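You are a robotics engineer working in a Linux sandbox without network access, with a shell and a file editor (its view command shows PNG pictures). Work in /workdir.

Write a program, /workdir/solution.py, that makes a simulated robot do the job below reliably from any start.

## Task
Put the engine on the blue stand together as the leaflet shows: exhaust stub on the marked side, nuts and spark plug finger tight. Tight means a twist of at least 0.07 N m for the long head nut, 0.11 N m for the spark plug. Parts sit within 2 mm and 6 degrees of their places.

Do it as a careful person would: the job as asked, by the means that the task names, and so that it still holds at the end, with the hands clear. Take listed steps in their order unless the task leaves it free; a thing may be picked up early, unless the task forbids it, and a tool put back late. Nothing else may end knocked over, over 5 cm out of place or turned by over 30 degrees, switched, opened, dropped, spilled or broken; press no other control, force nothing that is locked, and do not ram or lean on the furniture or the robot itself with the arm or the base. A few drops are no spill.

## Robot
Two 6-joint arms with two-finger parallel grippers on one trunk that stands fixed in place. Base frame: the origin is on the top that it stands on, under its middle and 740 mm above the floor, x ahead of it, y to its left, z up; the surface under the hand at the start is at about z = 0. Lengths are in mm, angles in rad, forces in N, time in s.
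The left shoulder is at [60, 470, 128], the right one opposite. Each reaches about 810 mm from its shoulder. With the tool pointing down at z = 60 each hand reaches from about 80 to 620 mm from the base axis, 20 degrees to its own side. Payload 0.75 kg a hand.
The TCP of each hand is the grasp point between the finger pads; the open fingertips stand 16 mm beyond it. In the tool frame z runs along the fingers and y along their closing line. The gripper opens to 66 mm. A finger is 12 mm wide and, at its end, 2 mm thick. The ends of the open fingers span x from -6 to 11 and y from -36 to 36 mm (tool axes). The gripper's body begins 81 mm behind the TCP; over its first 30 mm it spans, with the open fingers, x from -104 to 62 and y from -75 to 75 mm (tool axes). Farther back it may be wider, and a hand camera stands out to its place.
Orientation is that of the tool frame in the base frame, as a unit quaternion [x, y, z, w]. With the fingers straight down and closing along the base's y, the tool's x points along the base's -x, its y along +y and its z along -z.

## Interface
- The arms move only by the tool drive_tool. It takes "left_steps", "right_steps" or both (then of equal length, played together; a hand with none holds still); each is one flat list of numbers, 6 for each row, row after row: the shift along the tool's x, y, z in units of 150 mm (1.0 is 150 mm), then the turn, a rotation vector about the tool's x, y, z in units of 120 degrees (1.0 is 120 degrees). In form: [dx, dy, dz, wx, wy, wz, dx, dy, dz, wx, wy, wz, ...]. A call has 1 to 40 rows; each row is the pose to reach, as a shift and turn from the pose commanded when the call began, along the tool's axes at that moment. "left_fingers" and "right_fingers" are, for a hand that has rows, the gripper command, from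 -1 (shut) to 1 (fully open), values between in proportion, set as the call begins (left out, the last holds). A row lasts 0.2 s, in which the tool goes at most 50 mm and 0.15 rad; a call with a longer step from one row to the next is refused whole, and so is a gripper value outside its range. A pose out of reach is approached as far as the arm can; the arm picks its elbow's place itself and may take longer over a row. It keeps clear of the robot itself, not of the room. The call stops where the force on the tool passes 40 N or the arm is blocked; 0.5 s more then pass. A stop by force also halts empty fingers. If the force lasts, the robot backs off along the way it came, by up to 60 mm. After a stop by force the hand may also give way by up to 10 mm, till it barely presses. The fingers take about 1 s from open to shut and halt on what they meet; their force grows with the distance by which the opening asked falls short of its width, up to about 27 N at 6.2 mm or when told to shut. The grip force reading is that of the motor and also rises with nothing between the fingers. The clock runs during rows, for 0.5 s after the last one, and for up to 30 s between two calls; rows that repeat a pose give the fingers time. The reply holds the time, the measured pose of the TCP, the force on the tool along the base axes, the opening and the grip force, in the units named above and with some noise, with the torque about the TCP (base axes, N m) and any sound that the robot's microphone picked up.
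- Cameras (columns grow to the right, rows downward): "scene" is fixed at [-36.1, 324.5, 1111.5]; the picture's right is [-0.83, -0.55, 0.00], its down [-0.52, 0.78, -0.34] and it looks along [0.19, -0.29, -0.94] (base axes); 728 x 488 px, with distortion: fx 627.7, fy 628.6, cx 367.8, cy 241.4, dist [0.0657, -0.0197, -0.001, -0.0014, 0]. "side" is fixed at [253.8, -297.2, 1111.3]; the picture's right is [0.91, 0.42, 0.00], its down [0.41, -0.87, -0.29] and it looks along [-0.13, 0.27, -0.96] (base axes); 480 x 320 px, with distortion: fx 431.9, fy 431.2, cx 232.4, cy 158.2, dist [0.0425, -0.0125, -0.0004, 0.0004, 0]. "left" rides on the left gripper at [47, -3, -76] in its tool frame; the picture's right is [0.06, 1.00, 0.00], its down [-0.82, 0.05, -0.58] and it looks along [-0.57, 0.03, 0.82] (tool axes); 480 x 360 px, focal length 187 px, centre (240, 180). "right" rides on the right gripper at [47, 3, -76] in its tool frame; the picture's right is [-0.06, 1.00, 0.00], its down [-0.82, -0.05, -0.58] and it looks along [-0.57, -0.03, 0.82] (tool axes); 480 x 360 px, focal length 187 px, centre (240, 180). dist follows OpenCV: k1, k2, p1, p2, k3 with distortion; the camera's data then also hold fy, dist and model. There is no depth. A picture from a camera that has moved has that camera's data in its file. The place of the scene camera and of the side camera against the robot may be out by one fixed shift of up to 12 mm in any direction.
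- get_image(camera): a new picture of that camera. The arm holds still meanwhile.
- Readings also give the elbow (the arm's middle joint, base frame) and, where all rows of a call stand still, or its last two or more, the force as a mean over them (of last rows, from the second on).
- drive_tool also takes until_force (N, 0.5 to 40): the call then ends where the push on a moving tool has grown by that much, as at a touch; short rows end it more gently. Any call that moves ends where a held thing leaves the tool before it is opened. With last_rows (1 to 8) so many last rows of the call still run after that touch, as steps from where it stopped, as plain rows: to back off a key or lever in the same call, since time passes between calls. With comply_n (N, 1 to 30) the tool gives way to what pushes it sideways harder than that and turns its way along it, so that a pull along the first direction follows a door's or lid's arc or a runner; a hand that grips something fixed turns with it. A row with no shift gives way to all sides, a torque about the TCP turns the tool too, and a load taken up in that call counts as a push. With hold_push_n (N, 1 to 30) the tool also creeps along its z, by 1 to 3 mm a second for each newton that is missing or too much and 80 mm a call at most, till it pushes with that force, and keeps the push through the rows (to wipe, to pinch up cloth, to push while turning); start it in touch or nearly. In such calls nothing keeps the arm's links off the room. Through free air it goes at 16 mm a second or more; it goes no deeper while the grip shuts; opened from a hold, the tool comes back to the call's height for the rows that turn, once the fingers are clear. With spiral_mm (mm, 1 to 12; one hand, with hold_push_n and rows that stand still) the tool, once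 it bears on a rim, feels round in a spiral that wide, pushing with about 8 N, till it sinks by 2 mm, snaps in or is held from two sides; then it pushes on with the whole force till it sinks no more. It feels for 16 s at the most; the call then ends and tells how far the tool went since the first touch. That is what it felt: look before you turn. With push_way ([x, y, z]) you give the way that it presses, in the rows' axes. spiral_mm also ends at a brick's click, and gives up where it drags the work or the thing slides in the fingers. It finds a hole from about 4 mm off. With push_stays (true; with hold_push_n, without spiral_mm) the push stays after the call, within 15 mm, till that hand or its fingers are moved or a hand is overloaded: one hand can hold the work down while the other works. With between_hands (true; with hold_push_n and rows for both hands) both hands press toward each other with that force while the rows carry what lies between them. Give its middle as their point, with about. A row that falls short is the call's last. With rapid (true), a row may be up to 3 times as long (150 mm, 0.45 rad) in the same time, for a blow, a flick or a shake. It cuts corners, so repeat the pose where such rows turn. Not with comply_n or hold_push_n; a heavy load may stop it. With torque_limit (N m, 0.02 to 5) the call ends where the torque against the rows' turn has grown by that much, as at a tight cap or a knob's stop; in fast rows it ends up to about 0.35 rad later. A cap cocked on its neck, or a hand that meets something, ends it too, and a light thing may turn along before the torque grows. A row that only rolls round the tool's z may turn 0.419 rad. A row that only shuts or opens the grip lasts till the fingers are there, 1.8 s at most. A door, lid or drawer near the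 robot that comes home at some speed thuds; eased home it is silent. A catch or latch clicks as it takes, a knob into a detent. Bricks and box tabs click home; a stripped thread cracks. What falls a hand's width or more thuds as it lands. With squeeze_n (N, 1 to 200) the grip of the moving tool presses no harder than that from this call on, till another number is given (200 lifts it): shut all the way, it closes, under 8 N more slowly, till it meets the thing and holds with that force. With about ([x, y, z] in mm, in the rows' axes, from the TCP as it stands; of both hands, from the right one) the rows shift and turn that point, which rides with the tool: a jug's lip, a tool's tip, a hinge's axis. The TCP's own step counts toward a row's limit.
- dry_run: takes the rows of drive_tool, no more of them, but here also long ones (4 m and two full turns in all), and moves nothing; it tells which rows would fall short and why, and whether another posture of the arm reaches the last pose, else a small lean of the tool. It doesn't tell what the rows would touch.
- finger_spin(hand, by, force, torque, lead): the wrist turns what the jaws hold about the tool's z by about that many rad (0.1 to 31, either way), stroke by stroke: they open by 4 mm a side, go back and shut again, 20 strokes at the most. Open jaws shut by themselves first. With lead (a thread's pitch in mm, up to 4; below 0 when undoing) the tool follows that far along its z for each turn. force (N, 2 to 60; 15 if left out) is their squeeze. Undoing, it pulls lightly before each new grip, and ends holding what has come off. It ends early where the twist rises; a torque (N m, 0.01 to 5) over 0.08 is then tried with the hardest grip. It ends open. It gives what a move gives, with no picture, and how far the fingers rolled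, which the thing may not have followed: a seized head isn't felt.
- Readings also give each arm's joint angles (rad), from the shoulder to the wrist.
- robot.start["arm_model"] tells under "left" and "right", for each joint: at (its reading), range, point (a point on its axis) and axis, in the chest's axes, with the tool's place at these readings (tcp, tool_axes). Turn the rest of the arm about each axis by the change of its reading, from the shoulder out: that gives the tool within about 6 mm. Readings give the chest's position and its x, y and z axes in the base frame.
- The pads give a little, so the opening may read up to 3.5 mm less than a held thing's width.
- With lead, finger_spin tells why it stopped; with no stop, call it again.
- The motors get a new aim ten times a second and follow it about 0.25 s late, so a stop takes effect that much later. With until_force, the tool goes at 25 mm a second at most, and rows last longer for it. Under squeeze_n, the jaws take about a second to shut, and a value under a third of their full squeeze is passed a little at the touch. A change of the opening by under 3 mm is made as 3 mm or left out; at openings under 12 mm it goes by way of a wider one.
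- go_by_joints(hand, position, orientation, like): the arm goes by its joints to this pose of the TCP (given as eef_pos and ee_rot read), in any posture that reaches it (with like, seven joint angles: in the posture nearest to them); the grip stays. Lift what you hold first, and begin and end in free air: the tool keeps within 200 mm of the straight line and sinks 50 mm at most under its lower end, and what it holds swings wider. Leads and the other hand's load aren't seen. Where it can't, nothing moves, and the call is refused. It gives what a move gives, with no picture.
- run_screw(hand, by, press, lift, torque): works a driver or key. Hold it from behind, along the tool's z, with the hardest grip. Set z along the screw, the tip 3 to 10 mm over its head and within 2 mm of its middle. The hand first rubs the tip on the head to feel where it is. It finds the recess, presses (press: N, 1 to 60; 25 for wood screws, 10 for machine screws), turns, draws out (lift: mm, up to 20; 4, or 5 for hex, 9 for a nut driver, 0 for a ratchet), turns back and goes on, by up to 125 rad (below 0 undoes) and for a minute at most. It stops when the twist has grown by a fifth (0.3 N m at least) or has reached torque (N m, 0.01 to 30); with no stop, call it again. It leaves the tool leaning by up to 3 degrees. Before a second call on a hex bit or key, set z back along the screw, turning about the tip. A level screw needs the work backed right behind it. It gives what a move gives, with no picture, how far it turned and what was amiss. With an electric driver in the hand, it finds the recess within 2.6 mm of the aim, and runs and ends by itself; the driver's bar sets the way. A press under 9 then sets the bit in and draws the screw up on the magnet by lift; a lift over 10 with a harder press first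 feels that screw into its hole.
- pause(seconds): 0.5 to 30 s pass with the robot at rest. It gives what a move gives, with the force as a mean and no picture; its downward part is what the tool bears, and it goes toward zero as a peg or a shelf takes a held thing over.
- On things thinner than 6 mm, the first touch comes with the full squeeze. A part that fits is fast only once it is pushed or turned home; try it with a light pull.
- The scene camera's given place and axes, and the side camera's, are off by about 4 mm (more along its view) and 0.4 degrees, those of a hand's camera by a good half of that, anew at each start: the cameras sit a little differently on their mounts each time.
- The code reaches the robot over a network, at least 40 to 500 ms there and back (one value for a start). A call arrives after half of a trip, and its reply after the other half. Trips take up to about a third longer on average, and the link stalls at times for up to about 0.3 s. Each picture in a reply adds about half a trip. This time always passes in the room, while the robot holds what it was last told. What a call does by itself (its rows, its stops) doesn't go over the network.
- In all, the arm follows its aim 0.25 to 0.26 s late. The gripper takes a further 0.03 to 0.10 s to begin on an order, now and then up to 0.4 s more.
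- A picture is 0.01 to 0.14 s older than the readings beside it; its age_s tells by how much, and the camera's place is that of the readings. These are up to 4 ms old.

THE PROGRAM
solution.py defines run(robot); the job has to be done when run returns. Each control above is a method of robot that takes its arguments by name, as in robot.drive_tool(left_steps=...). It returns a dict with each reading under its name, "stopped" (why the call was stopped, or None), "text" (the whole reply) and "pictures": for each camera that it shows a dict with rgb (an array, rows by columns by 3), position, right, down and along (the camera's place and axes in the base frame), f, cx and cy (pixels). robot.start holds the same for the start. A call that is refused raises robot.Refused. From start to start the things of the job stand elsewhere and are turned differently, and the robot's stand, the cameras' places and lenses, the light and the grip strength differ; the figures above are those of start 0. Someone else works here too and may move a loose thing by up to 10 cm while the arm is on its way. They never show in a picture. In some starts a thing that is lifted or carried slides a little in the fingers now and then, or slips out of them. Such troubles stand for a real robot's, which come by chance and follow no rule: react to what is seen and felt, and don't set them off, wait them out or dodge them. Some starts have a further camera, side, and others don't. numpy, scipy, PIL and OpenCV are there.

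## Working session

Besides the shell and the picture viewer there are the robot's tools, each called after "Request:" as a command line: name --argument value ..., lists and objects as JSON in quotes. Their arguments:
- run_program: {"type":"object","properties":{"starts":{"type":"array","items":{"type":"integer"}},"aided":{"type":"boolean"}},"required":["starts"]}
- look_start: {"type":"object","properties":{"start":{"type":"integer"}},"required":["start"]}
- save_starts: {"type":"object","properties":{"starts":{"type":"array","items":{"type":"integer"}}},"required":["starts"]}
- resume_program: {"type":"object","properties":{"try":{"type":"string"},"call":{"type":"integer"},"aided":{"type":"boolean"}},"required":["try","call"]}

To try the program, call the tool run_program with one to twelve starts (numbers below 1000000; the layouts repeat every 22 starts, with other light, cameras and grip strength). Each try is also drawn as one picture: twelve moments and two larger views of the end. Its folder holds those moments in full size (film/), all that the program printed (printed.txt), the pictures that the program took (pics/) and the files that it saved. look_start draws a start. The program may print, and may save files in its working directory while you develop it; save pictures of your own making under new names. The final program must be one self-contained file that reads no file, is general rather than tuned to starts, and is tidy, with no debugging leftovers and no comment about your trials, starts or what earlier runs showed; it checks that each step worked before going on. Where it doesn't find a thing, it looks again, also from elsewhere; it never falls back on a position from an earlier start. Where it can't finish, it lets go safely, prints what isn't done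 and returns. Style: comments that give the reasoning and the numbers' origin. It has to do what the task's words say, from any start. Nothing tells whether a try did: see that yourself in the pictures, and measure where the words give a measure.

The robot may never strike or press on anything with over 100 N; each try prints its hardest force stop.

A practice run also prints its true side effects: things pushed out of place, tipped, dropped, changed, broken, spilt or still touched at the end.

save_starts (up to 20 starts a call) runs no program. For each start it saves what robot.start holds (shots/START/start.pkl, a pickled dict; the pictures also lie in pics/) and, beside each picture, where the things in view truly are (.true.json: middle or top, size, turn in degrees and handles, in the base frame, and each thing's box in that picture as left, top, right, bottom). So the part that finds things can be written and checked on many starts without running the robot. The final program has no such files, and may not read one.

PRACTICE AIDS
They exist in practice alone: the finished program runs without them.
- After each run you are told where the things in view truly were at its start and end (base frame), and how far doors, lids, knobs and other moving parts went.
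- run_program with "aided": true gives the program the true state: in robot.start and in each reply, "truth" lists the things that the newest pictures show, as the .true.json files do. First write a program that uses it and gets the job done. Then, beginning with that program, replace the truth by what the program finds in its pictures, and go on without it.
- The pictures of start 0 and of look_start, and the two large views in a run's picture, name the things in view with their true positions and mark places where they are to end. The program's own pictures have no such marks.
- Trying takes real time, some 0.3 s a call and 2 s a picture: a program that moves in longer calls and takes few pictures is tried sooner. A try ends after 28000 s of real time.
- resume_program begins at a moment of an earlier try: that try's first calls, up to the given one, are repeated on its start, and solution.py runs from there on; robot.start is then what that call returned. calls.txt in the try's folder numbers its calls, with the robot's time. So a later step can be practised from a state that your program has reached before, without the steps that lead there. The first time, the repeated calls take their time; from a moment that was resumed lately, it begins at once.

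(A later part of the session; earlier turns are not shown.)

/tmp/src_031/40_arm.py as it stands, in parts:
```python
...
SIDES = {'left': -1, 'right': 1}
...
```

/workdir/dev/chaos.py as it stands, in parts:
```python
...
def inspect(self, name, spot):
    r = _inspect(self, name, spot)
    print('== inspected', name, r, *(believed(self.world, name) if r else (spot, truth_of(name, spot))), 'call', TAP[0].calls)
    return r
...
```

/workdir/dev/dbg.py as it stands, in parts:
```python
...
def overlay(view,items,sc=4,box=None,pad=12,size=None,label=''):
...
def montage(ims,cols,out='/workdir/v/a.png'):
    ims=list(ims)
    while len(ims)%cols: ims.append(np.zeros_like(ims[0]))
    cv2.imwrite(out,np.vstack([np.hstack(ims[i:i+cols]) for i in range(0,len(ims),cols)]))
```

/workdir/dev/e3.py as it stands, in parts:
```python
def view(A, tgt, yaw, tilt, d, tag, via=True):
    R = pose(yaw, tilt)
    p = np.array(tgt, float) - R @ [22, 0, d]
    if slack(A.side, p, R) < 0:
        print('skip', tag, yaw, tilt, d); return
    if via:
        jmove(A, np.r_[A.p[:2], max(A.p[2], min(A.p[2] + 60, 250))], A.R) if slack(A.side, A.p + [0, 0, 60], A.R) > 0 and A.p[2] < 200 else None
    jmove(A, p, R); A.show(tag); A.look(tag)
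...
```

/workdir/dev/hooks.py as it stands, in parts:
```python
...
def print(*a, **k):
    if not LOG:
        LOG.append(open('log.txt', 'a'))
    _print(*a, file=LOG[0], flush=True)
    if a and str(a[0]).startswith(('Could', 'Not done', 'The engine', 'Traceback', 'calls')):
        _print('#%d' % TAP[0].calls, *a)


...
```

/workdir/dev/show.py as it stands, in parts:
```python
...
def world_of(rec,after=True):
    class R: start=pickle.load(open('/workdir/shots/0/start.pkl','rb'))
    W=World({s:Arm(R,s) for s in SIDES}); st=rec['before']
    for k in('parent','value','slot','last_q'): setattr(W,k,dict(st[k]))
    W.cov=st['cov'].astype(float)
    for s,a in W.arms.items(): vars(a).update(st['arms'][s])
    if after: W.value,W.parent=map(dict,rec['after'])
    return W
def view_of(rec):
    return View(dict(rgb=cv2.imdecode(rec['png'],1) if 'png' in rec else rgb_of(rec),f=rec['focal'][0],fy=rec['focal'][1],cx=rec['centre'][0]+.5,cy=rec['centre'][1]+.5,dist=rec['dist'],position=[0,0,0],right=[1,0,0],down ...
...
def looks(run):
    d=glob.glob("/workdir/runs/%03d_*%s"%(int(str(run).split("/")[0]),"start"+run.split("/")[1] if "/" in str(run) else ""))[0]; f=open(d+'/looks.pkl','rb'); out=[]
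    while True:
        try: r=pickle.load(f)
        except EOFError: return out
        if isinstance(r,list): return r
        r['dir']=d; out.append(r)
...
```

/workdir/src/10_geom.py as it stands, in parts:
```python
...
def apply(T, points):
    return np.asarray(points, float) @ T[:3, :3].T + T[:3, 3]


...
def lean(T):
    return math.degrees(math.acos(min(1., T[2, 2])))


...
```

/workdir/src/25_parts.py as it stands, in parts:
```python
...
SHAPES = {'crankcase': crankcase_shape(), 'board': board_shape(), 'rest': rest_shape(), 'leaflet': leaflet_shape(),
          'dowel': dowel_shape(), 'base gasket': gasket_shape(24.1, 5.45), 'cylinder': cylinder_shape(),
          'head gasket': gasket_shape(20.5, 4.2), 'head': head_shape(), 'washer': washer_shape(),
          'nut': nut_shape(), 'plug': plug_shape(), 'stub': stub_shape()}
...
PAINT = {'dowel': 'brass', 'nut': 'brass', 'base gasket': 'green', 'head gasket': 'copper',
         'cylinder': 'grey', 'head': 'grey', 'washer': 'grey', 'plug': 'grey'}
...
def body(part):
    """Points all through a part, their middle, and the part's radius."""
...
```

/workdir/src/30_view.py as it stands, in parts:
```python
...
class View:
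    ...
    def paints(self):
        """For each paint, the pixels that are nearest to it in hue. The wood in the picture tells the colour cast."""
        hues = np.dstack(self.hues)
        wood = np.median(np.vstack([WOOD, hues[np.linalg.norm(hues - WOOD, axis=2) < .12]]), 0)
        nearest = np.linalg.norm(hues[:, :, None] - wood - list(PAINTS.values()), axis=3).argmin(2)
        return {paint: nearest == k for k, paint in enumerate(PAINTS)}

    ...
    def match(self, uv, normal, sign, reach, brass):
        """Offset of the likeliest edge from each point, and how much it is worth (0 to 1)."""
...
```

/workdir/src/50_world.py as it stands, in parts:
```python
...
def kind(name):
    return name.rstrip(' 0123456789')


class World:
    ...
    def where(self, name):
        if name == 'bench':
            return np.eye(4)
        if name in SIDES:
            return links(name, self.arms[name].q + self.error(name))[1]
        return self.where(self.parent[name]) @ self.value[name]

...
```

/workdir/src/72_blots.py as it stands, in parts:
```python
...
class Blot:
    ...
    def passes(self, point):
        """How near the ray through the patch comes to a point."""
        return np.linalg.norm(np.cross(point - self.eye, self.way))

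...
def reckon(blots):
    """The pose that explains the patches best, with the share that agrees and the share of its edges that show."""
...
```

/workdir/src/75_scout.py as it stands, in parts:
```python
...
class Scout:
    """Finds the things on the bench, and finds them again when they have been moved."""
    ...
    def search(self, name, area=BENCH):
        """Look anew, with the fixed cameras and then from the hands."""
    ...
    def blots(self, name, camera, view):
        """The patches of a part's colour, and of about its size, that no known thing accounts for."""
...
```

```bash
cd /workdir; sed -n 1,60p dev/show.py; grep -n "def overlay" -A28 dev/dbg.py; cat > dev/insp.py <<'E'
"""insp.py RUN PARTS [show idx...] : replay the logged inspect() events offline"""
from show import *
import re,glob,time
def events(run,parts):
    for d in sorted(glob.glob('/workdir/runs/%03d_start*'%run)):
        s=d.split('start')[1]; calls=[]
        for l in open(d+'/log.txt'):
            m=re.match(r'   #(\d+) see . crankcase',l)
            if m: calls.append(int(m[1]))
            if l.startswith(('   blot','== mark')) or ' fingers ' in l: calls=[]
            m=re.match(r'   inspect (.*?) \[(.*?)\] (\d)',l)
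            if m: name,spot,n=m[1],np.array(m[2].split(),float),int(m[3]); used=calls; calls=[]
            m=re.search(r"^== inspected.*\(\[(.*?)\], 'tilt', (\d+), 'yaw', (.*?), 'z', \[(.*?)\]",l)
            if m and kind(name) in parts and n:
                yield '%d/%s'%(run,s),name,spot,sorted(set(used)),np.array(eval(m[1])),int(m[2]),float(m[3])
def blots_of(run,name,spot,calls):
    out=[]
    for rec in looks(run):
        if rec['call'] in calls and rec['camera'].split()[0] in SIDES:
            last=rec
            W=world_of(rec); W.value,W.parent=rec['after'][0].copy(),dict(rec['after'][1]); W.parent[name]=None; v=view_of(rec); c=rec['camera']; S=Scout.__new__(Scout); S.world=W
            b=min(S.blots(name,c,v),key=lambda b:b.passes(spot),default=None)
            if b and b.passes(spot)<body(kind(name))[2]+20: b.call=rec['call']; out=[o for o in out if o.call!=b.call]+[b]
    return out
if __name__=='__main__':
    ims=[]
    for i,(run,name,spot,calls,p,tilt,yaw) in enumerate(e for r in sys.argv[1].split(',') for e in events(int(r),sys.argv[2].split(','))):
        if sys.argv[3:] and str(i) not in sys.argv[3:]: continue
        B=blots_of(run,name,spot,calls); t0=time.time()
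        if not B: print(i,run,name,'no blots',calls); continue
        T,ag,ed=reckon(B)
        print(i,run,name,calls,'n',len(B),'truth',p,tilt,'miss',(apply(T,body(kind(name))[1])-p).round(1),'lean %.0f agreed %.2f edges %.2f %.0fs'%(lean(T),ag,ed,time.time()-t0),flush=True)
        if sys.argv[3:]:
            for b in B[:3]:
                im=overlay(b.view,[(SHAPES[kind(name)],b.back@T,b.covers)],box=(80,0,400,240),sc=1.5,label='%d %d'%(i,b.call)); ims.append(im)
            for b in B[:3]:
                m=b.view.paints[PAINT[kind(name)]]; im=(b.view.rgb[...,::-1]*np.where(m,1,.3)[...,None]).astype(np.uint8)
                for u,v in b.pixels: im[v,u]=(0,0,255)
                ims.append(cv2.resize(im[:240,80:400],None,fx=1.5,fy=1.5))
    if ims: montage(ims,3)
E
cd dev; python3 insp.py 32 cylinder,head
```

```text
"""show.py run call call ... : overlays of the looks"""
from dbg import *
globals().update(load())
def world_of(rec,after=True):
    class R: start=pickle.load(open('/workdir/shots/0/start.pkl','rb'))
    W=World({s:Arm(R,s) for s in SIDES}); st=rec['before']
    for k in('parent','value','slot','last_q'): setattr(W,k,dict(st[k]))
    W.cov=st['cov'].astype(float)
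    for s,a in W.arms.items(): vars(a).update(st['arms'][s])
    if after: W.value,W.parent=map(dict,rec['after'])
    return W
def view_of(rec):
    return View(dict(rgb=cv2.imdecode(rec['png'],1) if 'png' in rec else rgb_of(rec),f=rec['focal'][0],fy=rec['focal'][1],cx=rec['centre'][0]+.5,cy=rec['centre'][1]+.5,dist=rec['dist'],position=[0,0,0],right=[1,0,0],down=[0,1,0],along=[0,0,1]))
def rgb_of(rec):
    cam=rec['camera'].split()[0]
    fs=sorted(glob.glob('%s/pics/*_%s.png'%(rec['dir'],cam)),key=lambda f:int(os.path.basename(f).split('_')[0]))
    for f in sorted(fs,key=lambda f:abs(int(os.path.basename(f).split('_')[0])-rec['call'])):
        if f not in SUMS: SUMS[f]=int(cv2.imread(f).sum())
        if SUMS[f]==rec['sum']: return cv2.imread(f)[:,:,::-1].copy()
    return np.full((360,480,3),100,np.uint8)
SUMS={}
def looks(run):
    d=glob.glob("/workdir/runs/%03d_*%s"%(int(str(run).split("/")[0]),"start"+run.split("/")[1] if "/" in str(run) else ""))[0]; f=open(d+'/looks.pkl','rb'); out=[]
    while True:
        try: r=pickle.load(f)
        except EOFError: return out
        if isinstance(r,list): return r
        r['dir']=d; out.append(r)
if __name__=='__main__':
    L=looks(sys.argv[1]); ims=[]; box=eval(os.environ.get('BOX','(140,40,340,240)')); size=int(os.environ.get('SZ',480)); raw=os.environ.get('RAW')
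    for rec in L:
        if len(sys.argv)==2 or str(rec['call']) in sys.argv[2:]:
            W=world_of(rec); v=view_of(rec); c=rec['camera']
            items=[(W.shape(n,o),inv(W.where(c))@W.where(n),W.covers(c,[n]+o)) for n,o,s in rec['seen'] if W.parent.get(n,1)]
            lab='%d '%rec['call']+' '.join('%s %.2f'%(n[:5],s) for n,o,s in rec['seen'][1:])
            if raw!='only': ims.append(overlay(v,items,box=box,size=size,label=lab))
            if raw: ims.append(overlay(v,[],box=box,size=size,label=lab))
    montage(ims,min(len(ims),1920//size))
8:def overlay(view,items,sc=4,box=None,pad=12,size=None,label=''):
9-    pts=[view.sight(s,T,c)[1] for s,T,c in items]
10-    al=np.vstack(pts) if len(pts) and sum(map(len,pts)) else np.array([[150,0],[330,200]])
11-    if box is None:
12-        lo,hi=al.min(0)-pad,al.max(0)+pad; c=(lo+hi)/2; h=(hi-lo).max()/2
13-        box=(c[0]-h,c[1]-h,c[0]+h,c[1]+h)
14-    if size: sc=size/(box[2]-box[0])
15-    M=np.array([[sc,0,-box[0]*sc],[0,sc,-box[1]*sc]],float)
16-    im=cv2.warpAffine(np.ascontiguousarray(view.rgb[:,:,::-1]),M,(int(round((box[2]-box[0])*sc)),int(round((box[3]-box[1])*sc))),flags=cv2.INTER_CUBIC)
17-    for k,p in enumerate(pts):
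18-        for u in p@M[:,:2].T+M[:,2]: cv2.circle(im,(int(u[0]*16),int(u[1]*16)),14,[(0,0,255),(0,255,0),(255,255,0),(255,0,255)][k%4],-1,cv2.LINE_AA,4)
19-    cv2.putText(im,str(label),(4,16),0,.5,(0,255,255),1,cv2.LINE_AA)
20-    return im
21-def montage(ims,cols,out='/workdir/v/a.png'):
22-    ims=list(ims)
23-    while len(ims)%cols: ims.append(np.zeros_like(ims[0]))
24-    cv2.imwrite(out,np.vstack([np.hstack(ims[i:i+cols]) for i in range(0,len(ims),cols)]))
0 32/200 cylinder [147, 149, 151] n 3 truth [311. 317.  46.] 109 miss [-5.9 -4.6  7.3] lean 91 agreed 0.99 edges 0.35 7s
1 32/200 cylinder [182, 184, 186] n 3 truth [312. 318.  52.] 138 miss [-8.  -3.5  4.7] lean 94 agreed 0.96 edges 0.35 7s
2 32/200 cylinder [205, 207, 210] n 3 truth [300. 320.  39.] 180 miss [ -2.3 -10.4  12.9] lean 86 agreed 0.93 edges 0.38 7s
3 32/200 cylinder [237, 239, 242] n 3 truth [305. 305.  39.] 180 miss [ -2.3 -10.7  11.9] lean 89 agreed 0.94 edges 0.34 7s
4 32/200 cylinder [269, 271, 274] n 3 truth [308. 289.  39.] 180 miss [ 1.2 -3.2 -2.1] lean 85 agreed 0.94 edges 0.32 7s
5 32/201 head [187, 189, 191] n 3 truth [184. 325.  11.] 0 miss [8.3 4.4 0.3] lean 179 agreed 0.96 edges 0.91 8s
6 32/201 head [210, 212, 214] n 3 truth [215. 151.  11.] 0 miss [5.9 3.7 2.5] lean 3 agreed 0.99 edges 0.88 8s
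7 32/202 cylinder [131, 133, 136] n 3 truth [322. 268.  35.] 90 miss [-3.1 -1.4 17.4] lean 84 agreed 0.99 edges 0.48 7s
8 32/202 cylinder [159, 161, 164] n 3 truth [324. 268.  35.] 90 miss [-2.2  0.5 17. ] lean 86 agreed 0.99 edges 0.57 7s
9 32/202 cylinder [183, 185, 187] n 3 truth [217. 234.  51.] 90 miss [-7.4 13.1 -0.1] lean 91 agreed 0.94 edges 0.72 7s
10 32/203 head [185, 187, 189] n 3 truth [332. 127.  11.] 0 miss [-0.4  0.3  1.8] lean 2 agreed 0.98 edges 0.89 9s
11 32/205 cylinder [135, 137, 139] n 3 truth [220. 156.  39.] 180 miss [ 8.4 -5.3 12.5] lean 79 agreed 0.95 edges 0.41 7s
12 32/205 cylinder [185, 187, 189] n 3 truth [239. 144.  39.] 180 miss [ 9.9 -1.3  3.5] lean 176 agreed 0.94 edges 0.63 7s
13 32/205 cylinder [209, 211, 214] n 3 truth [308. 147.  44.] 175 miss [ 6.8 -1.9 -9. ] lean 89 agreed 0.95 edges 0.55 7s
14 32/207 head [316, 318, 321] n 3 truth [325. 378.  11.] 180 miss [6.1 1.1 1.1] lean 178 agreed 0.98 edges 0.65 9s
15 32/207 head [347, 349, 351, 353, 355] n 2 truth [313. 380.  11.] 180 miss [ 7.2 -2.3  7.3] lean 168 agreed 0.98 edges 0.29 3s
16 32/207 head [372, 374, 377] n 3 truth [313. 380.  11.] 180 miss [ 6.6 -0.7  2.3] lean 176 agreed 0.98 edges 0.71 9s
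17 32/207 head [395, 397, 399] n 3 truth [226. 358.  46.] 90 miss [ 3.7 10.2  7.9] lean 89 agreed 0.81 edges 0.16 9s
18 32/207 head [407, 409, 411] n 3 truth [226. 358.  46.] 90 miss [4.  0.7 2.1] lean 87 agreed 0.98 edges 0.36 9s
19 32/207 head [428, 430, 433] n 3 truth [224. 361.  11.] 0 miss [ 5.5  0.2 -0.2] lean 178 agreed 0.97 edges 0.75 9s
20 32/207 head [472, 474, 476] n 3 truth [203. 314.  11.] 0 miss [7.9 1.3 9.3] lean 12 agreed 0.98 edges 0.43 9s
21 32/207 head [497, 499, 501] n 3 truth [317. 175.  12.] 1 miss [4.2 0.5 6.3] lean 11 agreed 0.96 edges 0.31 9s
22 32/214 cylinder [147, 149, 154] n 3 truth [96. 21. 56.] 140 miss [ 4.  -0.1  3.5] lean 99 agreed 0.92 edges 0.29 8s
23 32/216 head [307, 309, 311] n 3 truth [295. 180.  11.] 0 miss [-1.3  2.3  3.1] lean 4 agreed 0.97 edges 0.90 9s
24 32/217 cylinder [166, 168, 171] n 3 truth [235. 454.  35.] 90 miss [-10.9  -1.5   3.8] lean 91 agreed 0.99 edges 0.65 7s
25 32/217 cylinder [208, 210, 212] n 3 truth [230. 506.  35.] 90 miss [-7.7 -2.1 19.2] lean 83 agreed 0.99 edges 0.42 7s
26 32/217 cylinder [248, 250, 253] n 3 truth [233. 501.  35.] 90 miss [-12.2  -2.6   7. ] lean 89 agreed 0.98 edges 0.73 8s
27 32/218 cylinder [101, 103, 106] n 3 truth [304. 346.  39.] 180 miss [-11.2  -8.9  12.5] lean 85 agreed 0.94 edges 0.31 8s
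28 32/218 cylinder [133, 135, 138] n 3 truth [307. 319.  39.] 180 miss [-5.6 -3.2 13. ] lean 82 agreed 0.95 edges 0.27 7s
29 32/218 cylinder [157, 159, 162] n 3 truth [307. 319.  39.] 180 miss [ -7.1 -10.8  12.1] lean 90 agreed 0.93 edges 0.41 8s
30 32/218 cylinder [195, 197, 199] n 3 truth [315. 291.  39.] 180 miss [-6.5 -8.1  3.4] lean 175 agreed 0.95 edges 0.28 8s
31 32/218 cylinder [219, 221, 224] n 3 truth [269. 304.  39.] 180 miss [-0.6 -9.6 15.2] lean 78 agreed 0.93 edges 0.49 8s
```

```bash
cd /workdir/dev; python3 insp.py 32 cylinder,head 2 7 
```

```text
2 32/200 cylinder [205, 207, 210] n 3 truth [300. 320.  39.] 180 miss [ -2.3 -10.4  12.9] lean 86 agreed 0.93 edges 0.38 8s
7 32/202 cylinder [131, 133, 136] n 3 truth [322. 268.  35.] 90 miss [-3.1 -1.4 17.4] lean 84 agreed 0.99 edges 0.48 8s
```

View /workdir/v/a.png

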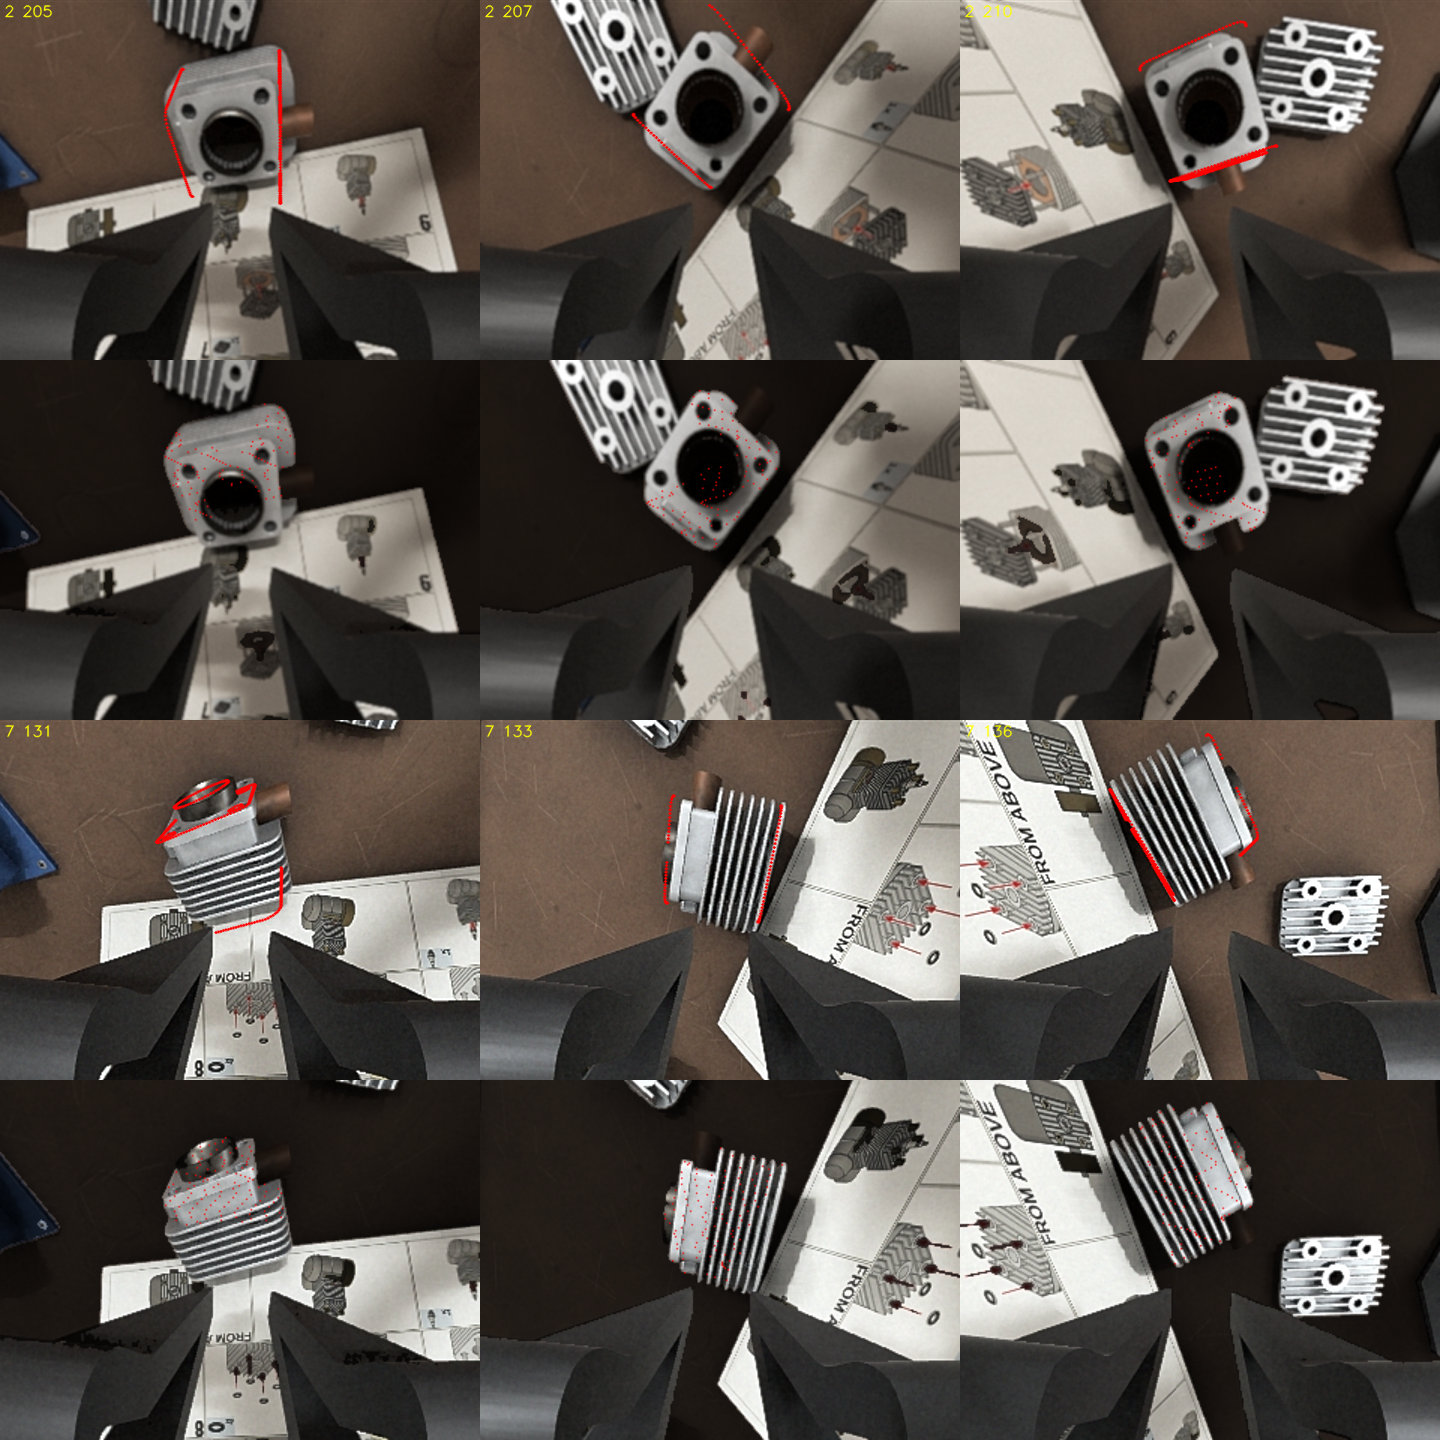

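```bash
cd /workdir; for s in 207 212 216 217 201 203; do echo "#### $s"; grep -h "^== \(chaos\|found\|not found\|taken\)\|^plan\|^Could\|take miss\|fingers 0.0" runs/032_start$s/log.txt | awk '/gasket/{g=1} /^plan (cyl|head l|head r|wash|nut|dow)/{g=0} g' | cut -c1-170 | head -24; done
```

```text
#### 207
plan base gasket left crankcase [0. 0. 0.] lean 0 drop 62.8 merit 2.59 slant 5 5 (0, 28.05, 0.75)
take miss [0.18 1.09 0.09]
   #61 t157 l fingers 0.0 -> 6.3 force 32.9 moved [-0.2  0.3 -0.2]
== taken base gasket pinch 6.3 [ 97.4  253.91  22.09] lean 2 truth ([91.0, 253.0, 22.0], 'tilt', 2, 'yaw', -105.0, 'z', [21.0, 23.0], 'back', 0) call 62
== chaos drop base gasket ('base gasket', 0.2) [ 98.92 247.87 125.94]
   #67 t166 l fingers 0.0 -> 0.0 force 23.0 moved [ 0.1 -0.2  0.2]
Could not put on a base gasket: the base gasket is not where it was.
== found base gasket rest [ 99.69 248.57  21.8 ] lean 0 truth ([93.0, 248.0, 22.0], 'tilt', 0, 'yaw', -106.0, 'z', [21.0, 22.0], 'back', 0) call 74
plan base gasket left crankcase [0. 0. 0.] lean 0 drop 62.8 merit 2.59 slant 5 5 (0, 28.05, 0.75)
take miss [-0.16  1.39 -0.02]
   #82 t190 l fingers 0.0 -> 6.3 force 33.0 moved [-0.1  0.4 -0.4]
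== taken base gasket pinch 6.3 [ 99.7  246.6   21.82] lean 0 truth ([93.0, 247.0, 22.0], 'tilt', 0, 'yaw', -106.0, 'z', [21.0, 22.0], 'back', 0) call 83
plan head gasket left crankcase [ 0.    0.   68.25] lean 0 drop 10.5 merit 3.34 slant 25 25 (0, 26.25, 0.75)
take miss [0.59 0.41 0.19]
   #151 t310 l fingers 0.0 -> 9.8 force 33.3 moved [-0.6 -0.3 -0.3]
== taken head gasket pinch 9.8 [ 68.7  153.6   21.53] lean 0 truth ([63.0, 153.0, 22.0], 'tilt', 0, 'yaw', -105.0, 'z', [21.0, 22.0], 'back', 0) call 152
Could not put on a head gasket: the head gasket is not where it was.
== found head gasket bench [121.22 140.42  14.35] lean 18 truth ([116.0, 141.0, 14.0], 'tilt', 19, 'yaw', -86.0, 'z', [0.0, 27.0], 'back', 0) call 171
plan head gasket left crankcase [ 0.    0.   68.25] lean 0 drop 10.5 merit 3.10 slant 14 5 (0, 26.25, 0.75)
take miss [-0.18 -1.41  1.13]
   #180 t366 l fingers 0.0 -> 0.0 force 24.9 moved [ 0.8 -0.1 -0. ]
Could not put on a head gasket: the head gasket is not where it was.
== found head gasket bench [191.42 188.35   1.01] lean 1 truth ([186.0, 188.0, 1.0], 'tilt', 0, 'yaw', -90.0, 'z', [0.0, 1.0], 'back', 0) call 199
plan head gasket left crankcase [ 0.    0.   68.25] lean 0 drop 6.5 merit 3.58 slant 1 0 (0, 26.25, 0.75)
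#### 212
plan base gasket left crankcase [0. 0. 0.] lean 0 drop 90.8 merit 1.45 slant 35 35 (0, 28.05, 0.75)
take miss [ 0.94  0.1  -0.25]
   #82 t202 l fingers 0.0 -> 6.5 force 32.8 moved [-0.6  0.3 -0.4]
== taken base gasket pinch 6.5 [ 60.37 246.75  21.04] lean 0 truth ([66.0, 250.0, 22.0], 'tilt', 0, 'yaw', -110.0, 'z', [21.0, 22.0], 'back', 0) call 83
plan head gasket left crankcase [ 0.    0.   68.25] lean 0 drop 12.5 merit 2.44 slant 45 45 (0, 26.25, 0.75)
take miss [ 0.74 -0.03 -0.18]
   #196 t438 l fingers 0.0 -> 9.9 force 32.7 moved [-0.4  0.4 -0.5]
== taken head gasket pinch 9.9 [ 24.87 149.27  21.42] lean 0 truth ([31.0, 152.0, 22.0], 'tilt', 0, 'yaw', -109.0, 'z', [21.0, 22.0], 'back', 0) call 197
== chaos drop head gasket ('head gasket', 0.5) [324.23 166.08 244.6 ]
   #202 t451 l fingers 0.0 -> 0.0 force 25.4 moved [0.3 0.1 0.4]
Could not put on a head gasket: the head gasket is not where it was.
== found head gasket bench [363.27 176.19   0.49] lean 1 truth ([368.0, 177.0, 1.0], 'tilt', 180, 'yaw', 87.0, 'z', [0.0, 1.0], 'back', 0) call 215
plan head gasket left crankcase [ 0.    0.   68.25] lean 0 drop 6.5 merit 3.23 slant 21 20 (0, 26.25, 0.75)
take miss [ 0.66 -0.3  -1.51]
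   #224 t500 l fingers 0.0 -> 0.0 force 25.7 moved [-0.3 -0.2  1. ]
Could not put on a head gasket: the head gasket is not where it was.
== found head gasket bench [363.03 176.18   0.54] lean 1 truth None call 237
plan head gasket left crankcase [ 0.    0.   68.25] lean 0 drop 6.5 merit 3.23 slant 21 20 (0, 26.25, 0.75)
take miss [-0.2  -0.29 -1.27]
   #246 t547 l fingers 0.0 -> 9.9 force 33.2 moved [ 0.5 -0.2  0.2]
== taken head gasket pinch 9.9 [362.84 175.45  -0.65] lean 0 truth ([369.0, 177.0, 1.0], 'tilt', 180, 'yaw', 87.0, 'z', [0.0, 1.0], 'back', 0) call 247
Could not put on a head gasket: the head gasket is not where it was.
== found head gasket bench [361.66 176.05   0.41] lean 1 truth ([367.0, 177.0, 1.0], 'tilt', 180, 'yaw', 87.0, 'z', [0.0, 1.0], 'back', 0) call 261
plan head gasket left crankcase [ 0.    0.   68.25] lean 0 drop 6.5 merit 3.23 slant 21 20 (0, 26.25, 0.75)
#### 216
plan base gasket left crankcase [0. 0. 0.] lean 0 drop 88.8 merit 1.65 slant 30 30 (0, 28.05, 0.75)
take miss [-0.14  0.3  -0.67]
   #60 t143 l fingers 0.0 -> 6.5 force 30.2 moved [-0.6  0.1 -0.3]
== taken base gasket pinch 6.5 [ 72.68 254.41  21.65] lean 0 truth ([74.0, 254.0, 22.0], 'tilt', 0, 'yaw', -101.0, 'z', [21.0, 23.0], 'back', 0) call 61
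== chaos drop base gasket ('base gasket', 0.7) [176.7   -8.72 255.45]
   #66 t154 l fingers 0.0 -> 0.0 force 20.5 moved [-0.5 -1.  -0.2]
Could not put on a base gasket: the base gasket is not where it was.
== found base gasket bench [163.51  43.35   1.86] lean 1 truth ([162.0, 42.0, 1.0], 'tilt', 180, 'yaw', 63.0, 'z', [0.0, 1.0], 'back', 0) call 83
plan base gasket left rest [-52.   0.  21.] lean 0 drop 0.0 merit 2.86 slant 15 15 (0, 28.05, 0.75)
take miss [-0.74 -2.14 -3.18]
   #95 t209 l fingers 0.0 -> 0.0 force 23.0 moved [-2.4 -0.3  2.8]
Could not put on a base gasket: the base gasket is not where it was.
== found base gasket bench [162.15  45.05   1.74] lean 1 truth None call 112
plan base gasket left crankcase [0. 0. 0.] lean 0 drop 76.8 merit 0.31 slant 20 20 (0, 28.05, 0.75)
take miss [ 0.09  1.57 -2.57]
   #125 t267 l fingers 0.0 -> 0.0 force 23.1 moved [-1.1 -0.5  1.4]
Could not put on a base gasket: the base gasket is not where it was.
== found base gasket bench [161.58  45.39   0.71] lean 1 truth ([161.0, 44.0, 1.0], 'tilt', 180, 'yaw', 58.0, 'z', [0.0, 1.0], 'back', 0) call 139
plan base gasket left crankcase [0. 0. 0.] lean 0 drop 58.8 merit 1.25 slant 19 20 (0, 28.05, 0.75)
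take miss [ 1.75 -0.21 -1.88]
   #148 t308 l fingers 0.0 -> 0.0 force 23.3 moved [ 0.3 -0.5  1.1]
Could not put on a base gasket: the base gasket is not where it was.
== found base gasket bench [161.61  45.55   2.21] lean 1 truth ([161.0, 44.0, 1.0], 'tilt', 180, 'yaw', 58.0, 'z', [0.0, 1.0], 'back', 0) call 166
plan base gasket left crankcase [0. 0. 0.] lean 0 drop 78.8 merit 0.31 slant 20 20 (0, 28.05, 0.75)
#### 217
plan base gasket left crankcase [0. 0. 0.] lean 0 drop 88.8 merit 0.82 slant 30 30 (0, 28.05, 0.75)
take miss [ 0.47  0.1  -0.89]
   #60 t152 l fingers 0.0 -> 6.5 force 33.2 moved [-0.9 -0.  -0.7]
== taken base gasket pinch 6.5 [ 16.48 271.61  21.65] lean 0 truth ([16.0, 272.0, 22.0], 'tilt', 0, 'yaw', -98.0, 'z', [21.0, 23.0], 'back', 0) call 61
== chaos drop base gasket ('base gasket', 0.55) [ 65.39 143.21 212.99]
   #66 t161 l fingers 0.0 -> 0.0 force 23.1 moved [-0.  -0.1  0.1]
Could not put on a base gasket: the base gasket is not where it was.
== found base gasket bench [ 65.33 144.82   8.78] lean 11 truth ([66.0, 143.0, 7.0], 'tilt', 12, 'yaw', -95.0, 'z', [0.0, 15.0], 'back', 0) call 83
Could not put on a base gasket: no hand reaches both the base gasket and its place.
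Could not put on a base gasket: no hand reaches both the base gasket and its place.
Could not put on a base gasket: no hand reaches both the base gasket and its place.
Could not put on a base gasket: no hand reaches both the base gasket and its place.
Could not put on a base gasket: no hand reaches both the base gasket and its place.
== chaos gives up base gasket call 99
#### 201
plan base gasket left crankcase [0. 0. 0.] lean 0 drop 80.8 merit 2.02 slant 20 20 (0, 28.05, 0.75)
take miss [-0.04  1.47 -0.45]
   #56 t142 l fingers 0.0 -> 6.4 force 32.8 moved [-0.6  0.3 -1. ]
== taken base gasket pinch 6.4 [ 60.54 215.61  21.18] lean 0 truth ([53.0, 212.0, 22.0], 'tilt', 0, 'yaw', -93.0, 'z', [21.0, 22.0], 'back', 0) call 57
== chaos drop base gasket ('base gasket', 0.4) [168.77 228.78 175.98]
   #62 t152 l fingers 0.0 -> 0.0 force 22.9 moved [ 0.5 -0.4  0.6]
Could not put on a base gasket: the base gasket is not where it was.
== found base gasket bench [ 93.96 284.44   7.56] lean 13 truth ([85.0, 283.0, 8.0], 'tilt', 167, 'yaw', 166.0, 'z', [0.0, 16.0], 'back', 0) call 77
plan base gasket left crankcase [0. 0. 0.] lean 0 drop 62.8 merit 2.67 slant 2 15 (0, 28.05, 0.75)
take miss [ 0.44 -1.25  3.48]
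   #87 t206 l fingers 0.0 -> 6.4 force 33.2 moved [ 1.8 -0.  -0.3]
== taken base gasket pinch 6.4 [ 93.94 285.19   7.86] lean 13 truth ([88.0, 282.0, 8.0], 'tilt', 167, 'yaw', 167.0, 'z', [0.0, 16.0], 'back', 0) call 88
plan head gasket left crankcase [ 0.    0.   68.25] lean 0 drop 10.5 merit 3.25 slant 30 30 (0, 26.25, 0.75)
take miss [ 0.38  0.93 -0.41]
   #146 t324 l fingers 0.0 -> 9.9 force 32.6 moved [-0.2  0.3 -0.3]
== taken head gasket pinch 9.9 [ 53.82 112.04  21.32] lean 0 truth ([47.0, 109.0, 22.0], 'tilt', 0, 'yaw', -93.0, 'z', [21.0, 22.0], 'back', 0) call 147
#### 203
plan base gasket left crankcase [0. 0. 0.] lean 0 drop 62.8 merit 2.33 slant 15 15 (0, 28.05, 0.75)
take miss [ 1.2   0.53 -0.4 ]
   #58 t143 l fingers 0.0 -> 6.4 force 33.0 moved [-1.2  0.9 -0.5]
== taken base gasket pinch 6.4 [ 86.04 283.39  21.59] lean 1 truth ([85.0, 283.0, 22.0], 'tilt', 1, 'yaw', -103.0, 'z', [21.0, 23.0], 'back', 0) call 59
plan head gasket left crankcase [ 0.    0.   68.25] lean 0 drop 10.5 merit 3.34 slant 25 25 (0, 26.25, 0.75)
take miss [0.63 0.42 0.29]
   #118 t244 l fingers 0.0 -> 9.9 force 32.7 moved [ 0.1 -0.2 -0.7]
== taken head gasket pinch 9.9 [ 61.78 180.69  21.73] lean 0 truth ([62.0, 180.0, 22.0], 'tilt', 0, 'yaw', -103.0, 'z', [21.0, 22.0], 'back', 0) call 119
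== chaos drop head gasket ('head gasket', 1, (3, -6, 0)) [201.39  14.3  237.91]
   #126 t258 l fingers 0.0 -> 0.0 force 25.6 moved [-0.8  0.  -0.4]
Could not put on a head gasket: the head gasket is not where it was.
== found head gasket crankcase [201.05  14.09 221.69] lean 0 truth ([201.0, 15.0, 221.0], 'tilt', 0, 'yaw', 0.0, 'z', [221.0, 222.0], 'back', 0) call 136
plan head gasket left crankcase [ 0.    0.   68.25] lean 0 drop 8.5 merit 3.77 slant 0 0 (0, 26.25, 0.75)
take miss [-0.07 -0.2  -1.53]
   #144 t283 l fingers 0.0 -> 9.9 force 32.7 moved [-0.2  0.1  0.2]
== taken head gasket pinch 9.9 [200.55  14.41 221.69] lean 0 truth ([200.0, 15.0, 221.0], 'tilt', 0, 'yaw', 0.0, 'z', [221.0, 222.0], 'back', 0) call 145
```

```bash
cd /workdir; cat dev/log.sh; for a in "32/207 152 156" "32/207 196 215" "32/212 238 250" "32/216 140 150"; do echo "### $a"; ALL=1 W=200 bash dev/log.sh $a | grep -v " see "; done; grep -h "^== \(taken\|found\)\|fingers 0.0\|^plan" runs/032_start207/log.txt runs/032_start212/log.txt runs/032_start216/log.txt | awk '/gasket/{g=1} /^plan (cyl|head l|head r|wash|nut|dow)/{g=0} g' | grep "fingers\|plan" | cut -c1-130
```

```text
#!/bin/bash
# log.sh RUN/START from to : log lines between two calls, without landmark looks (ALL=1 keeps them)
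r=${1%/*}; s=${1#*/}; f=$(printf "/workdir/runs/%03d_start%s/log.txt" $((10#$r)) $s); [ -f $f ] || f=${f/log.txt/printed.txt}
awk -v a=$2 -v b=$3 '{ if (match($0,/^ +#[0-9]+/)) { n=substr($0,RSTART,RLENGTH); gsub(/[ #]/,"",n); c=n+0 } if (c>=a && c<=b) print }' $f | { [ -n "$ALL" ] && cat || grep -v "see . \(crankcase\|cylinder 0.00\|head 0.[5-9]\|board+ 0.[5-9]\|rest+* 0.[5-9]\|leaflet\)"; } | grep -v '^ *\(File\|~\|\^\|raise\|return\|action\)' | sed 's/  */ /g; s/\[ /[/g; s/ \]/]/g; s/; the commanded pose is now the measured one//' | { [ -n "$DQ" ] && cat || sed 's/ dq \[[^]]*\]//'; } | cut -c1-${W:-150}
### 32/207 152 156
== taken head gasket pinch 9.8 [68.7 153.6 21.53] lean 0 truth ([63.0, 153.0, 22.0], 'tilt', 0, 'yaw', -105.0, 'z', [21.0, 22.0], 'back', 0) call 152
 #153 t313 l n5 by [-0.03 0.14 39.87] miss [-0.97 -0.44 2.33] F [-0.8 1.2 -3.1]
 #155 drive_tool: {} stopped in row 5 (left hand): the held thing left the tool | 
 #155 t317 l n23 by [104.67 -155.55 169.34] miss [-62.97 161.45 -105.04] F [-0.1 -0.5 -2.5]
Could not put on a head gasket: the head gasket is not where it was.
== trouble Lost('the head gasket is not where it was') call 155 File "solution.py", line 2613, in g
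 sure = Fitting(plan).run()

### 32/207 196 215
 #198 t404 l n26 by [-27.1 67.73 18.74] miss [1.8 1.57 -0.74] F [0.6 -0.7 1.6]
 inspect head gasket [189.49 188.53 0.] 3 agreed 0.98 edges 0.89 (array([191.53, 188.15, 1.32]), 1.6503203646450233)
== inspected head gasket True [191.42 188.35 1.01] lean 1 truth ([186.0, 188.0, 1.0], 'tilt', 0, 'yaw', -90.0, 'z', [0.0, 1.0], 'back', 0) call 199
== found head gasket bench [191.42 188.35 1.01] lean 1 truth ([186.0, 188.0, 1.0], 'tilt', 0, 'yaw', -90.0, 'z', [0.0, 1.0], 'back', 0) call 199
== mark fit head gasket 4 call 199 t 403.7 real 923 cpu 127 19:59:39
plan head gasket left crankcase [0. 0. 68.25] lean 0 drop 6.5 merit 3.58 slant 1 0 (0, 26.25, 0.75)
 #200 t410 l fingers 21.5 -> 19.9 force 0.0 moved [-0.3 0.8 -0.7]
 #202 t417 l n27 by [4.63 -55.47 -36.93] miss [-2.93 -1.43 1.13] F [-1.3 3.1 -0.9]
 #204 t420 l n7 by [2.92 1.56 -66.18] miss [0.38 -1.36 0.88] F [-1.1 -1.5 1.6]
 #206 drive_tool: {'until_force': 8} stopped in row 10 (left hand): the force on the tool changed by as much as was asked; the commanded pose now lies on the row's line, as far along as the tool got |
 #206 t423 l n9 by [0.56 1.43 -26.46] miss [0.24 -0.73 5.56] F [-0.3 0.6 5.]
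take miss [0.49 -0.17 -1.58]
 #208 t425 l fingers 0.0 -> 9.8 force 32.8 moved [0.3 -0.4 0.]
== taken head gasket pinch 9.8 [192.26 187.38 0.83] lean 0 truth ([186.0, 188.0, 1.0], 'tilt', 0, 'yaw', -90.0, 'z', [0.0, 1.0], 'back', 0) call 209
 #210 t428 l n5 by [-0.41 -0.43 39.74] miss [0.01 1.03 -1.54] F [-0.4 -0.1 -2.]
 #212 drive_tool: {} stopped in row 15 (left hand): the held thing left the tool | heard: thud
 #212 t434 l n23 by [44.1 -147.06 200.62] miss [-19.7 67.86 11.08] F [-0.1 -0.3 -1.]
Could not put on a head gasket: the head gasket is not where it was.
== trouble Lost('the head gasket is not where it was') call 212 File "solution.py", line 2613, in g
 sure = Fitting(plan).run()

 #215 t436 l fingers 20.0 -> 19.9 force 0.1 moved [0. 0. 0.]
== mark find head gasket call 215 t 435.9 real 990 cpu 134 20:00:46
### 32/212 238 250
 #238 t528 l fingers 21.5 -> 20.1 force 0.0 moved [-0.2 0.3 -0.1]
 #240 t537 l n35 by [-7.16 -66.38 -36.96] miss [-2.04 0.98 -0.14] F [-0.1 0.6 1.7]
 #242 t541 l n7 by [1.63 -1.93 -65.24] miss [1.27 -1.17 1.04] F [-0.4 0.2 1.3]
 #244 drive_tool: {'until_force': 8} stopped in row 10 (left hand): the force on the tool changed by as much as was asked; the commanded pose now lies on the row's line, as far along as the tool got |
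 #244 t544 l n9 by [-1.27 3.28 -26.37] miss [0.37 -0.48 5.27] F [-1.7 0.9 1.8]
take miss [-0.2 -0.29 -1.27]
 #246 t547 l fingers 0.0 -> 9.9 force 33.2 moved [0.5 -0.2 0.2]
== taken head gasket pinch 9.9 [362.84 175.45 -0.65] lean 0 truth ([369.0, 177.0, 1.0], 'tilt', 180, 'yaw', 87.0, 'z', [0.0, 1.0], 'back', 0) call 247
 #248 drive_tool: {} stopped in row 1 (left hand): the held thing left the tool | 
 #248 t549 l n5 by [0.29 0.16 40.04] miss [0.21 0.24 -39.04] F [-0.1 0.9 -0.7]
Could not put on a head gasket: the head gasket is not where it was.
== trouble Lost('the head gasket is not where it was') call 248 File "solution.py", line 2613, in g
 sure = Fitting(plan).run()

### 32/216 140 150
 #140 t294 l fingers 17.9 -> 17.0 force 0.1 moved [0.2 -0.2 0.1]
 #142 t301 l n26 by [3.24 -37.01 -54.12] miss [-0.04 0.01 0.22] F [-1.3 -1. 1.2]
 #144 t303 l n7 by [-0.88 -0.32 -65.12] miss [-0.42 0.32 1.42] F [-0.5 -0.3 1.1]
 #146 drive_tool: {'until_force': 8} stopped in row 10 (left hand): the force on the tool changed by as much as was asked; the commanded pose now lies on the row's line, as far along as the tool got |
 #146 t307 l n9 by [-1.26 -2.51 -26.86] miss [0.96 2.11 5.26] F [0. 3.2 3.8]
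take miss [1.75 -0.21 -1.88]
 #148 t308 l fingers 0.0 -> 0.0 force 23.3 moved [0.3 -0.5 1.1]
Could not put on a base gasket: the base gasket is not where it was.
== trouble Lost('the base gasket is not where it was') call 148 File "solution.py", line 2067, in run
 self.take()
 _take(self)

plan base gasket left crankcase [0. 0. 0.] lean 0 drop 62.8 merit 2.59 slant 5 5 (0, 28.05, 0.75)
   #61 t157 l fingers 0.0 -> 6.3 force 32.9 moved [-0.2  0.3 -0.2]
   #67 t166 l fingers 0.0 -> 0.0 force 23.0 moved [ 0.1 -0.2  0.2]
plan base gasket left crankcase [0. 0. 0.] lean 0 drop 62.8 merit 2.59 slant 5 5 (0, 28.05, 0.75)
   #82 t190 l fingers 0.0 -> 6.3 force 33.0 moved [-0.1  0.4 -0.4]
plan head gasket left crankcase [ 0.    0.   68.25] lean 0 drop 10.5 merit 3.34 slant 25 25 (0, 26.25, 0.75)
   #151 t310 l fingers 0.0 -> 9.8 force 33.3 moved [-0.6 -0.3 -0.3]
plan head gasket left crankcase [ 0.    0.   68.25] lean 0 drop 10.5 merit 3.10 slant 14 5 (0, 26.25, 0.75)
   #180 t366 l fingers 0.0 -> 0.0 force 24.9 moved [ 0.8 -0.1 -0. ]
plan head gasket left crankcase [ 0.    0.   68.25] lean 0 drop 6.5 merit 3.58 slant 1 0 (0, 26.25, 0.75)
   #208 t425 l fingers 0.0 -> 9.8 force 32.8 moved [ 0.3 -0.4  0. ]
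plan head gasket left crankcase [ 0.    0.   68.25] lean 0 drop 6.5 merit 3.55 slant 1 0 (0, 26.25, 0.75)
   #236 t483 l fingers 0.0 -> 9.8 force 32.4 moved [ 0.5 -0.3  0. ]
plan head gasket left crankcase [ 0.    0.   68.25] lean 0 drop 6.5 merit 3.57 slant 1 0 (0, 26.25, 0.75)
   #263 t534 l fingers 0.0 -> 0.0 force 25.1 moved [ 0.8 -0.7  1.2]
plan head gasket left crankcase [ 0.    0.   68.25] lean 0 drop 6.5 merit 3.56 slant 0 0 (0, 26.25, 0.75)
   #287 t584 l fingers 0.0 -> 9.8 force 33.6 moved [ 0.9 -0.5 -0. ]
plan base gasket left crankcase [0. 0. 0.] lean 0 drop 90.8 merit 1.45 slant 35 35 (0, 28.05, 0.75)
   #82 t202 l fingers 0.0 -> 6.5 force 32.8 moved [-0.6  0.3 -0.4]
plan head gasket left crankcase [ 0.    0.   68.25] lean 0 drop 12.5 merit 2.44 slant 45 45 (0, 26.25, 0.75)
   #196 t438 l fingers 0.0 -> 9.9 force 32.7 moved [-0.4  0.4 -0.5]
   #202 t451 l fingers 0.0 -> 0.0 force 25.4 moved [0.3 0.1 0.4]
plan head gasket left crankcase [ 0.    0.   68.25] lean 0 drop 6.5 merit 3.23 slant 21 20 (0, 26.25, 0.75)
   #224 t500 l fingers 0.0 -> 0.0 force 25.7 moved [-0.3 -0.2  1. ]
plan head gasket left crankcase [ 0.    0.   68.25] lean 0 drop 6.5 merit 3.23 slant 21 20 (0, 26.25, 0.75)
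   #246 t547 l fingers 0.0 -> 9.9 force 33.2 moved [ 0.5 -0.2  0.2]
plan head gasket left crankcase [ 0.    0.   68.25] lean 0 drop 6.5 merit 3.23 slant 21 20 (0, 26.25, 0.75)
   #270 t596 l fingers 0.0 -> 9.9 force 33.2 moved [-0.3 -0.1  0. ]
plan head gasket left crankcase [ 0.    0.   68.25] lean 0 drop 6.5 merit 3.24 slant 21 20 (0, 26.25, 0.75)
   #294 t646 l fingers 0.0 -> 9.9 force 33.0 moved [-0.3 -0.1 -0. ]
plan head gasket left crankcase [ 0.    0.   68.25] lean 0 drop 6.5 merit 3.20 slant 21 20 (0, 26.25, 0.75)
   #318 t696 l fingers 0.0 -> 9.9 force 33.0 moved [-0.5 -0.2  0.1]
plan base gasket left crankcase [0. 0. 0.] lean 0 drop 88.8 merit 1.65 slant 30 30 (0, 28.05, 0.75)
   #60 t143 l fingers 0.0 -> 6.5 force 30.2 moved [-0.6  0.1 -0.3]
   #66 t154 l fingers 0.0 -> 0.0 force 20.5 moved [-0.5 -1.  -0.2]
plan base gasket left rest [-52.   0.  21.] lean 0 drop 0.0 merit 2.86 slant 15 15 (0, 28.05, 0.75)
   #95 t209 l fingers 0.0 -> 0.0 force 23.0 moved [-2.4 -0.3  2.8]
plan base gasket left crankcase [0. 0. 0.] lean 0 drop 76.8 merit 0.31 slant 20 20 (0, 28.05, 0.75)
   #125 t267 l fingers 0.0 -> 0.0 force 23.1 moved [-1.1 -0.5  1.4]
plan base gasket left crankcase [0. 0. 0.] lean 0 drop 58.8 merit 1.25 slant 19 20 (0, 28.05, 0.75)
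   #148 t308 l fingers 0.0 -> 0.0 force 23.3 moved [ 0.3 -0.5  1.1]
plan base gasket left crankcase [0. 0. 0.] lean 0 drop 78.8 merit 0.31 slant 20 20 (0, 28.05, 0.75)
   #184 t374 l fingers 0.0 -> 0.0 force 0.0 moved [-0.4 -0.4  0.9]
plan base gasket left crankcase [0. 0. 0.] lean 0 drop 76.8 merit 0.69 slant 18 20 (0, 28.05, 0.75)
   #207 t415 l fingers 0.0 -> 0.0 force 23.4 moved [ 0.6 -1.2  1.4]
plan head gasket left crankcase [ 0.    0.   68.25] lean 0 drop 10.5 merit 2.93 slant 40 40 (0, 26.25, 0.75)
   #267 t510 l fingers 0.0 -> 10.0 force 29.7 moved [-0.4 -0.  -0.2]
```

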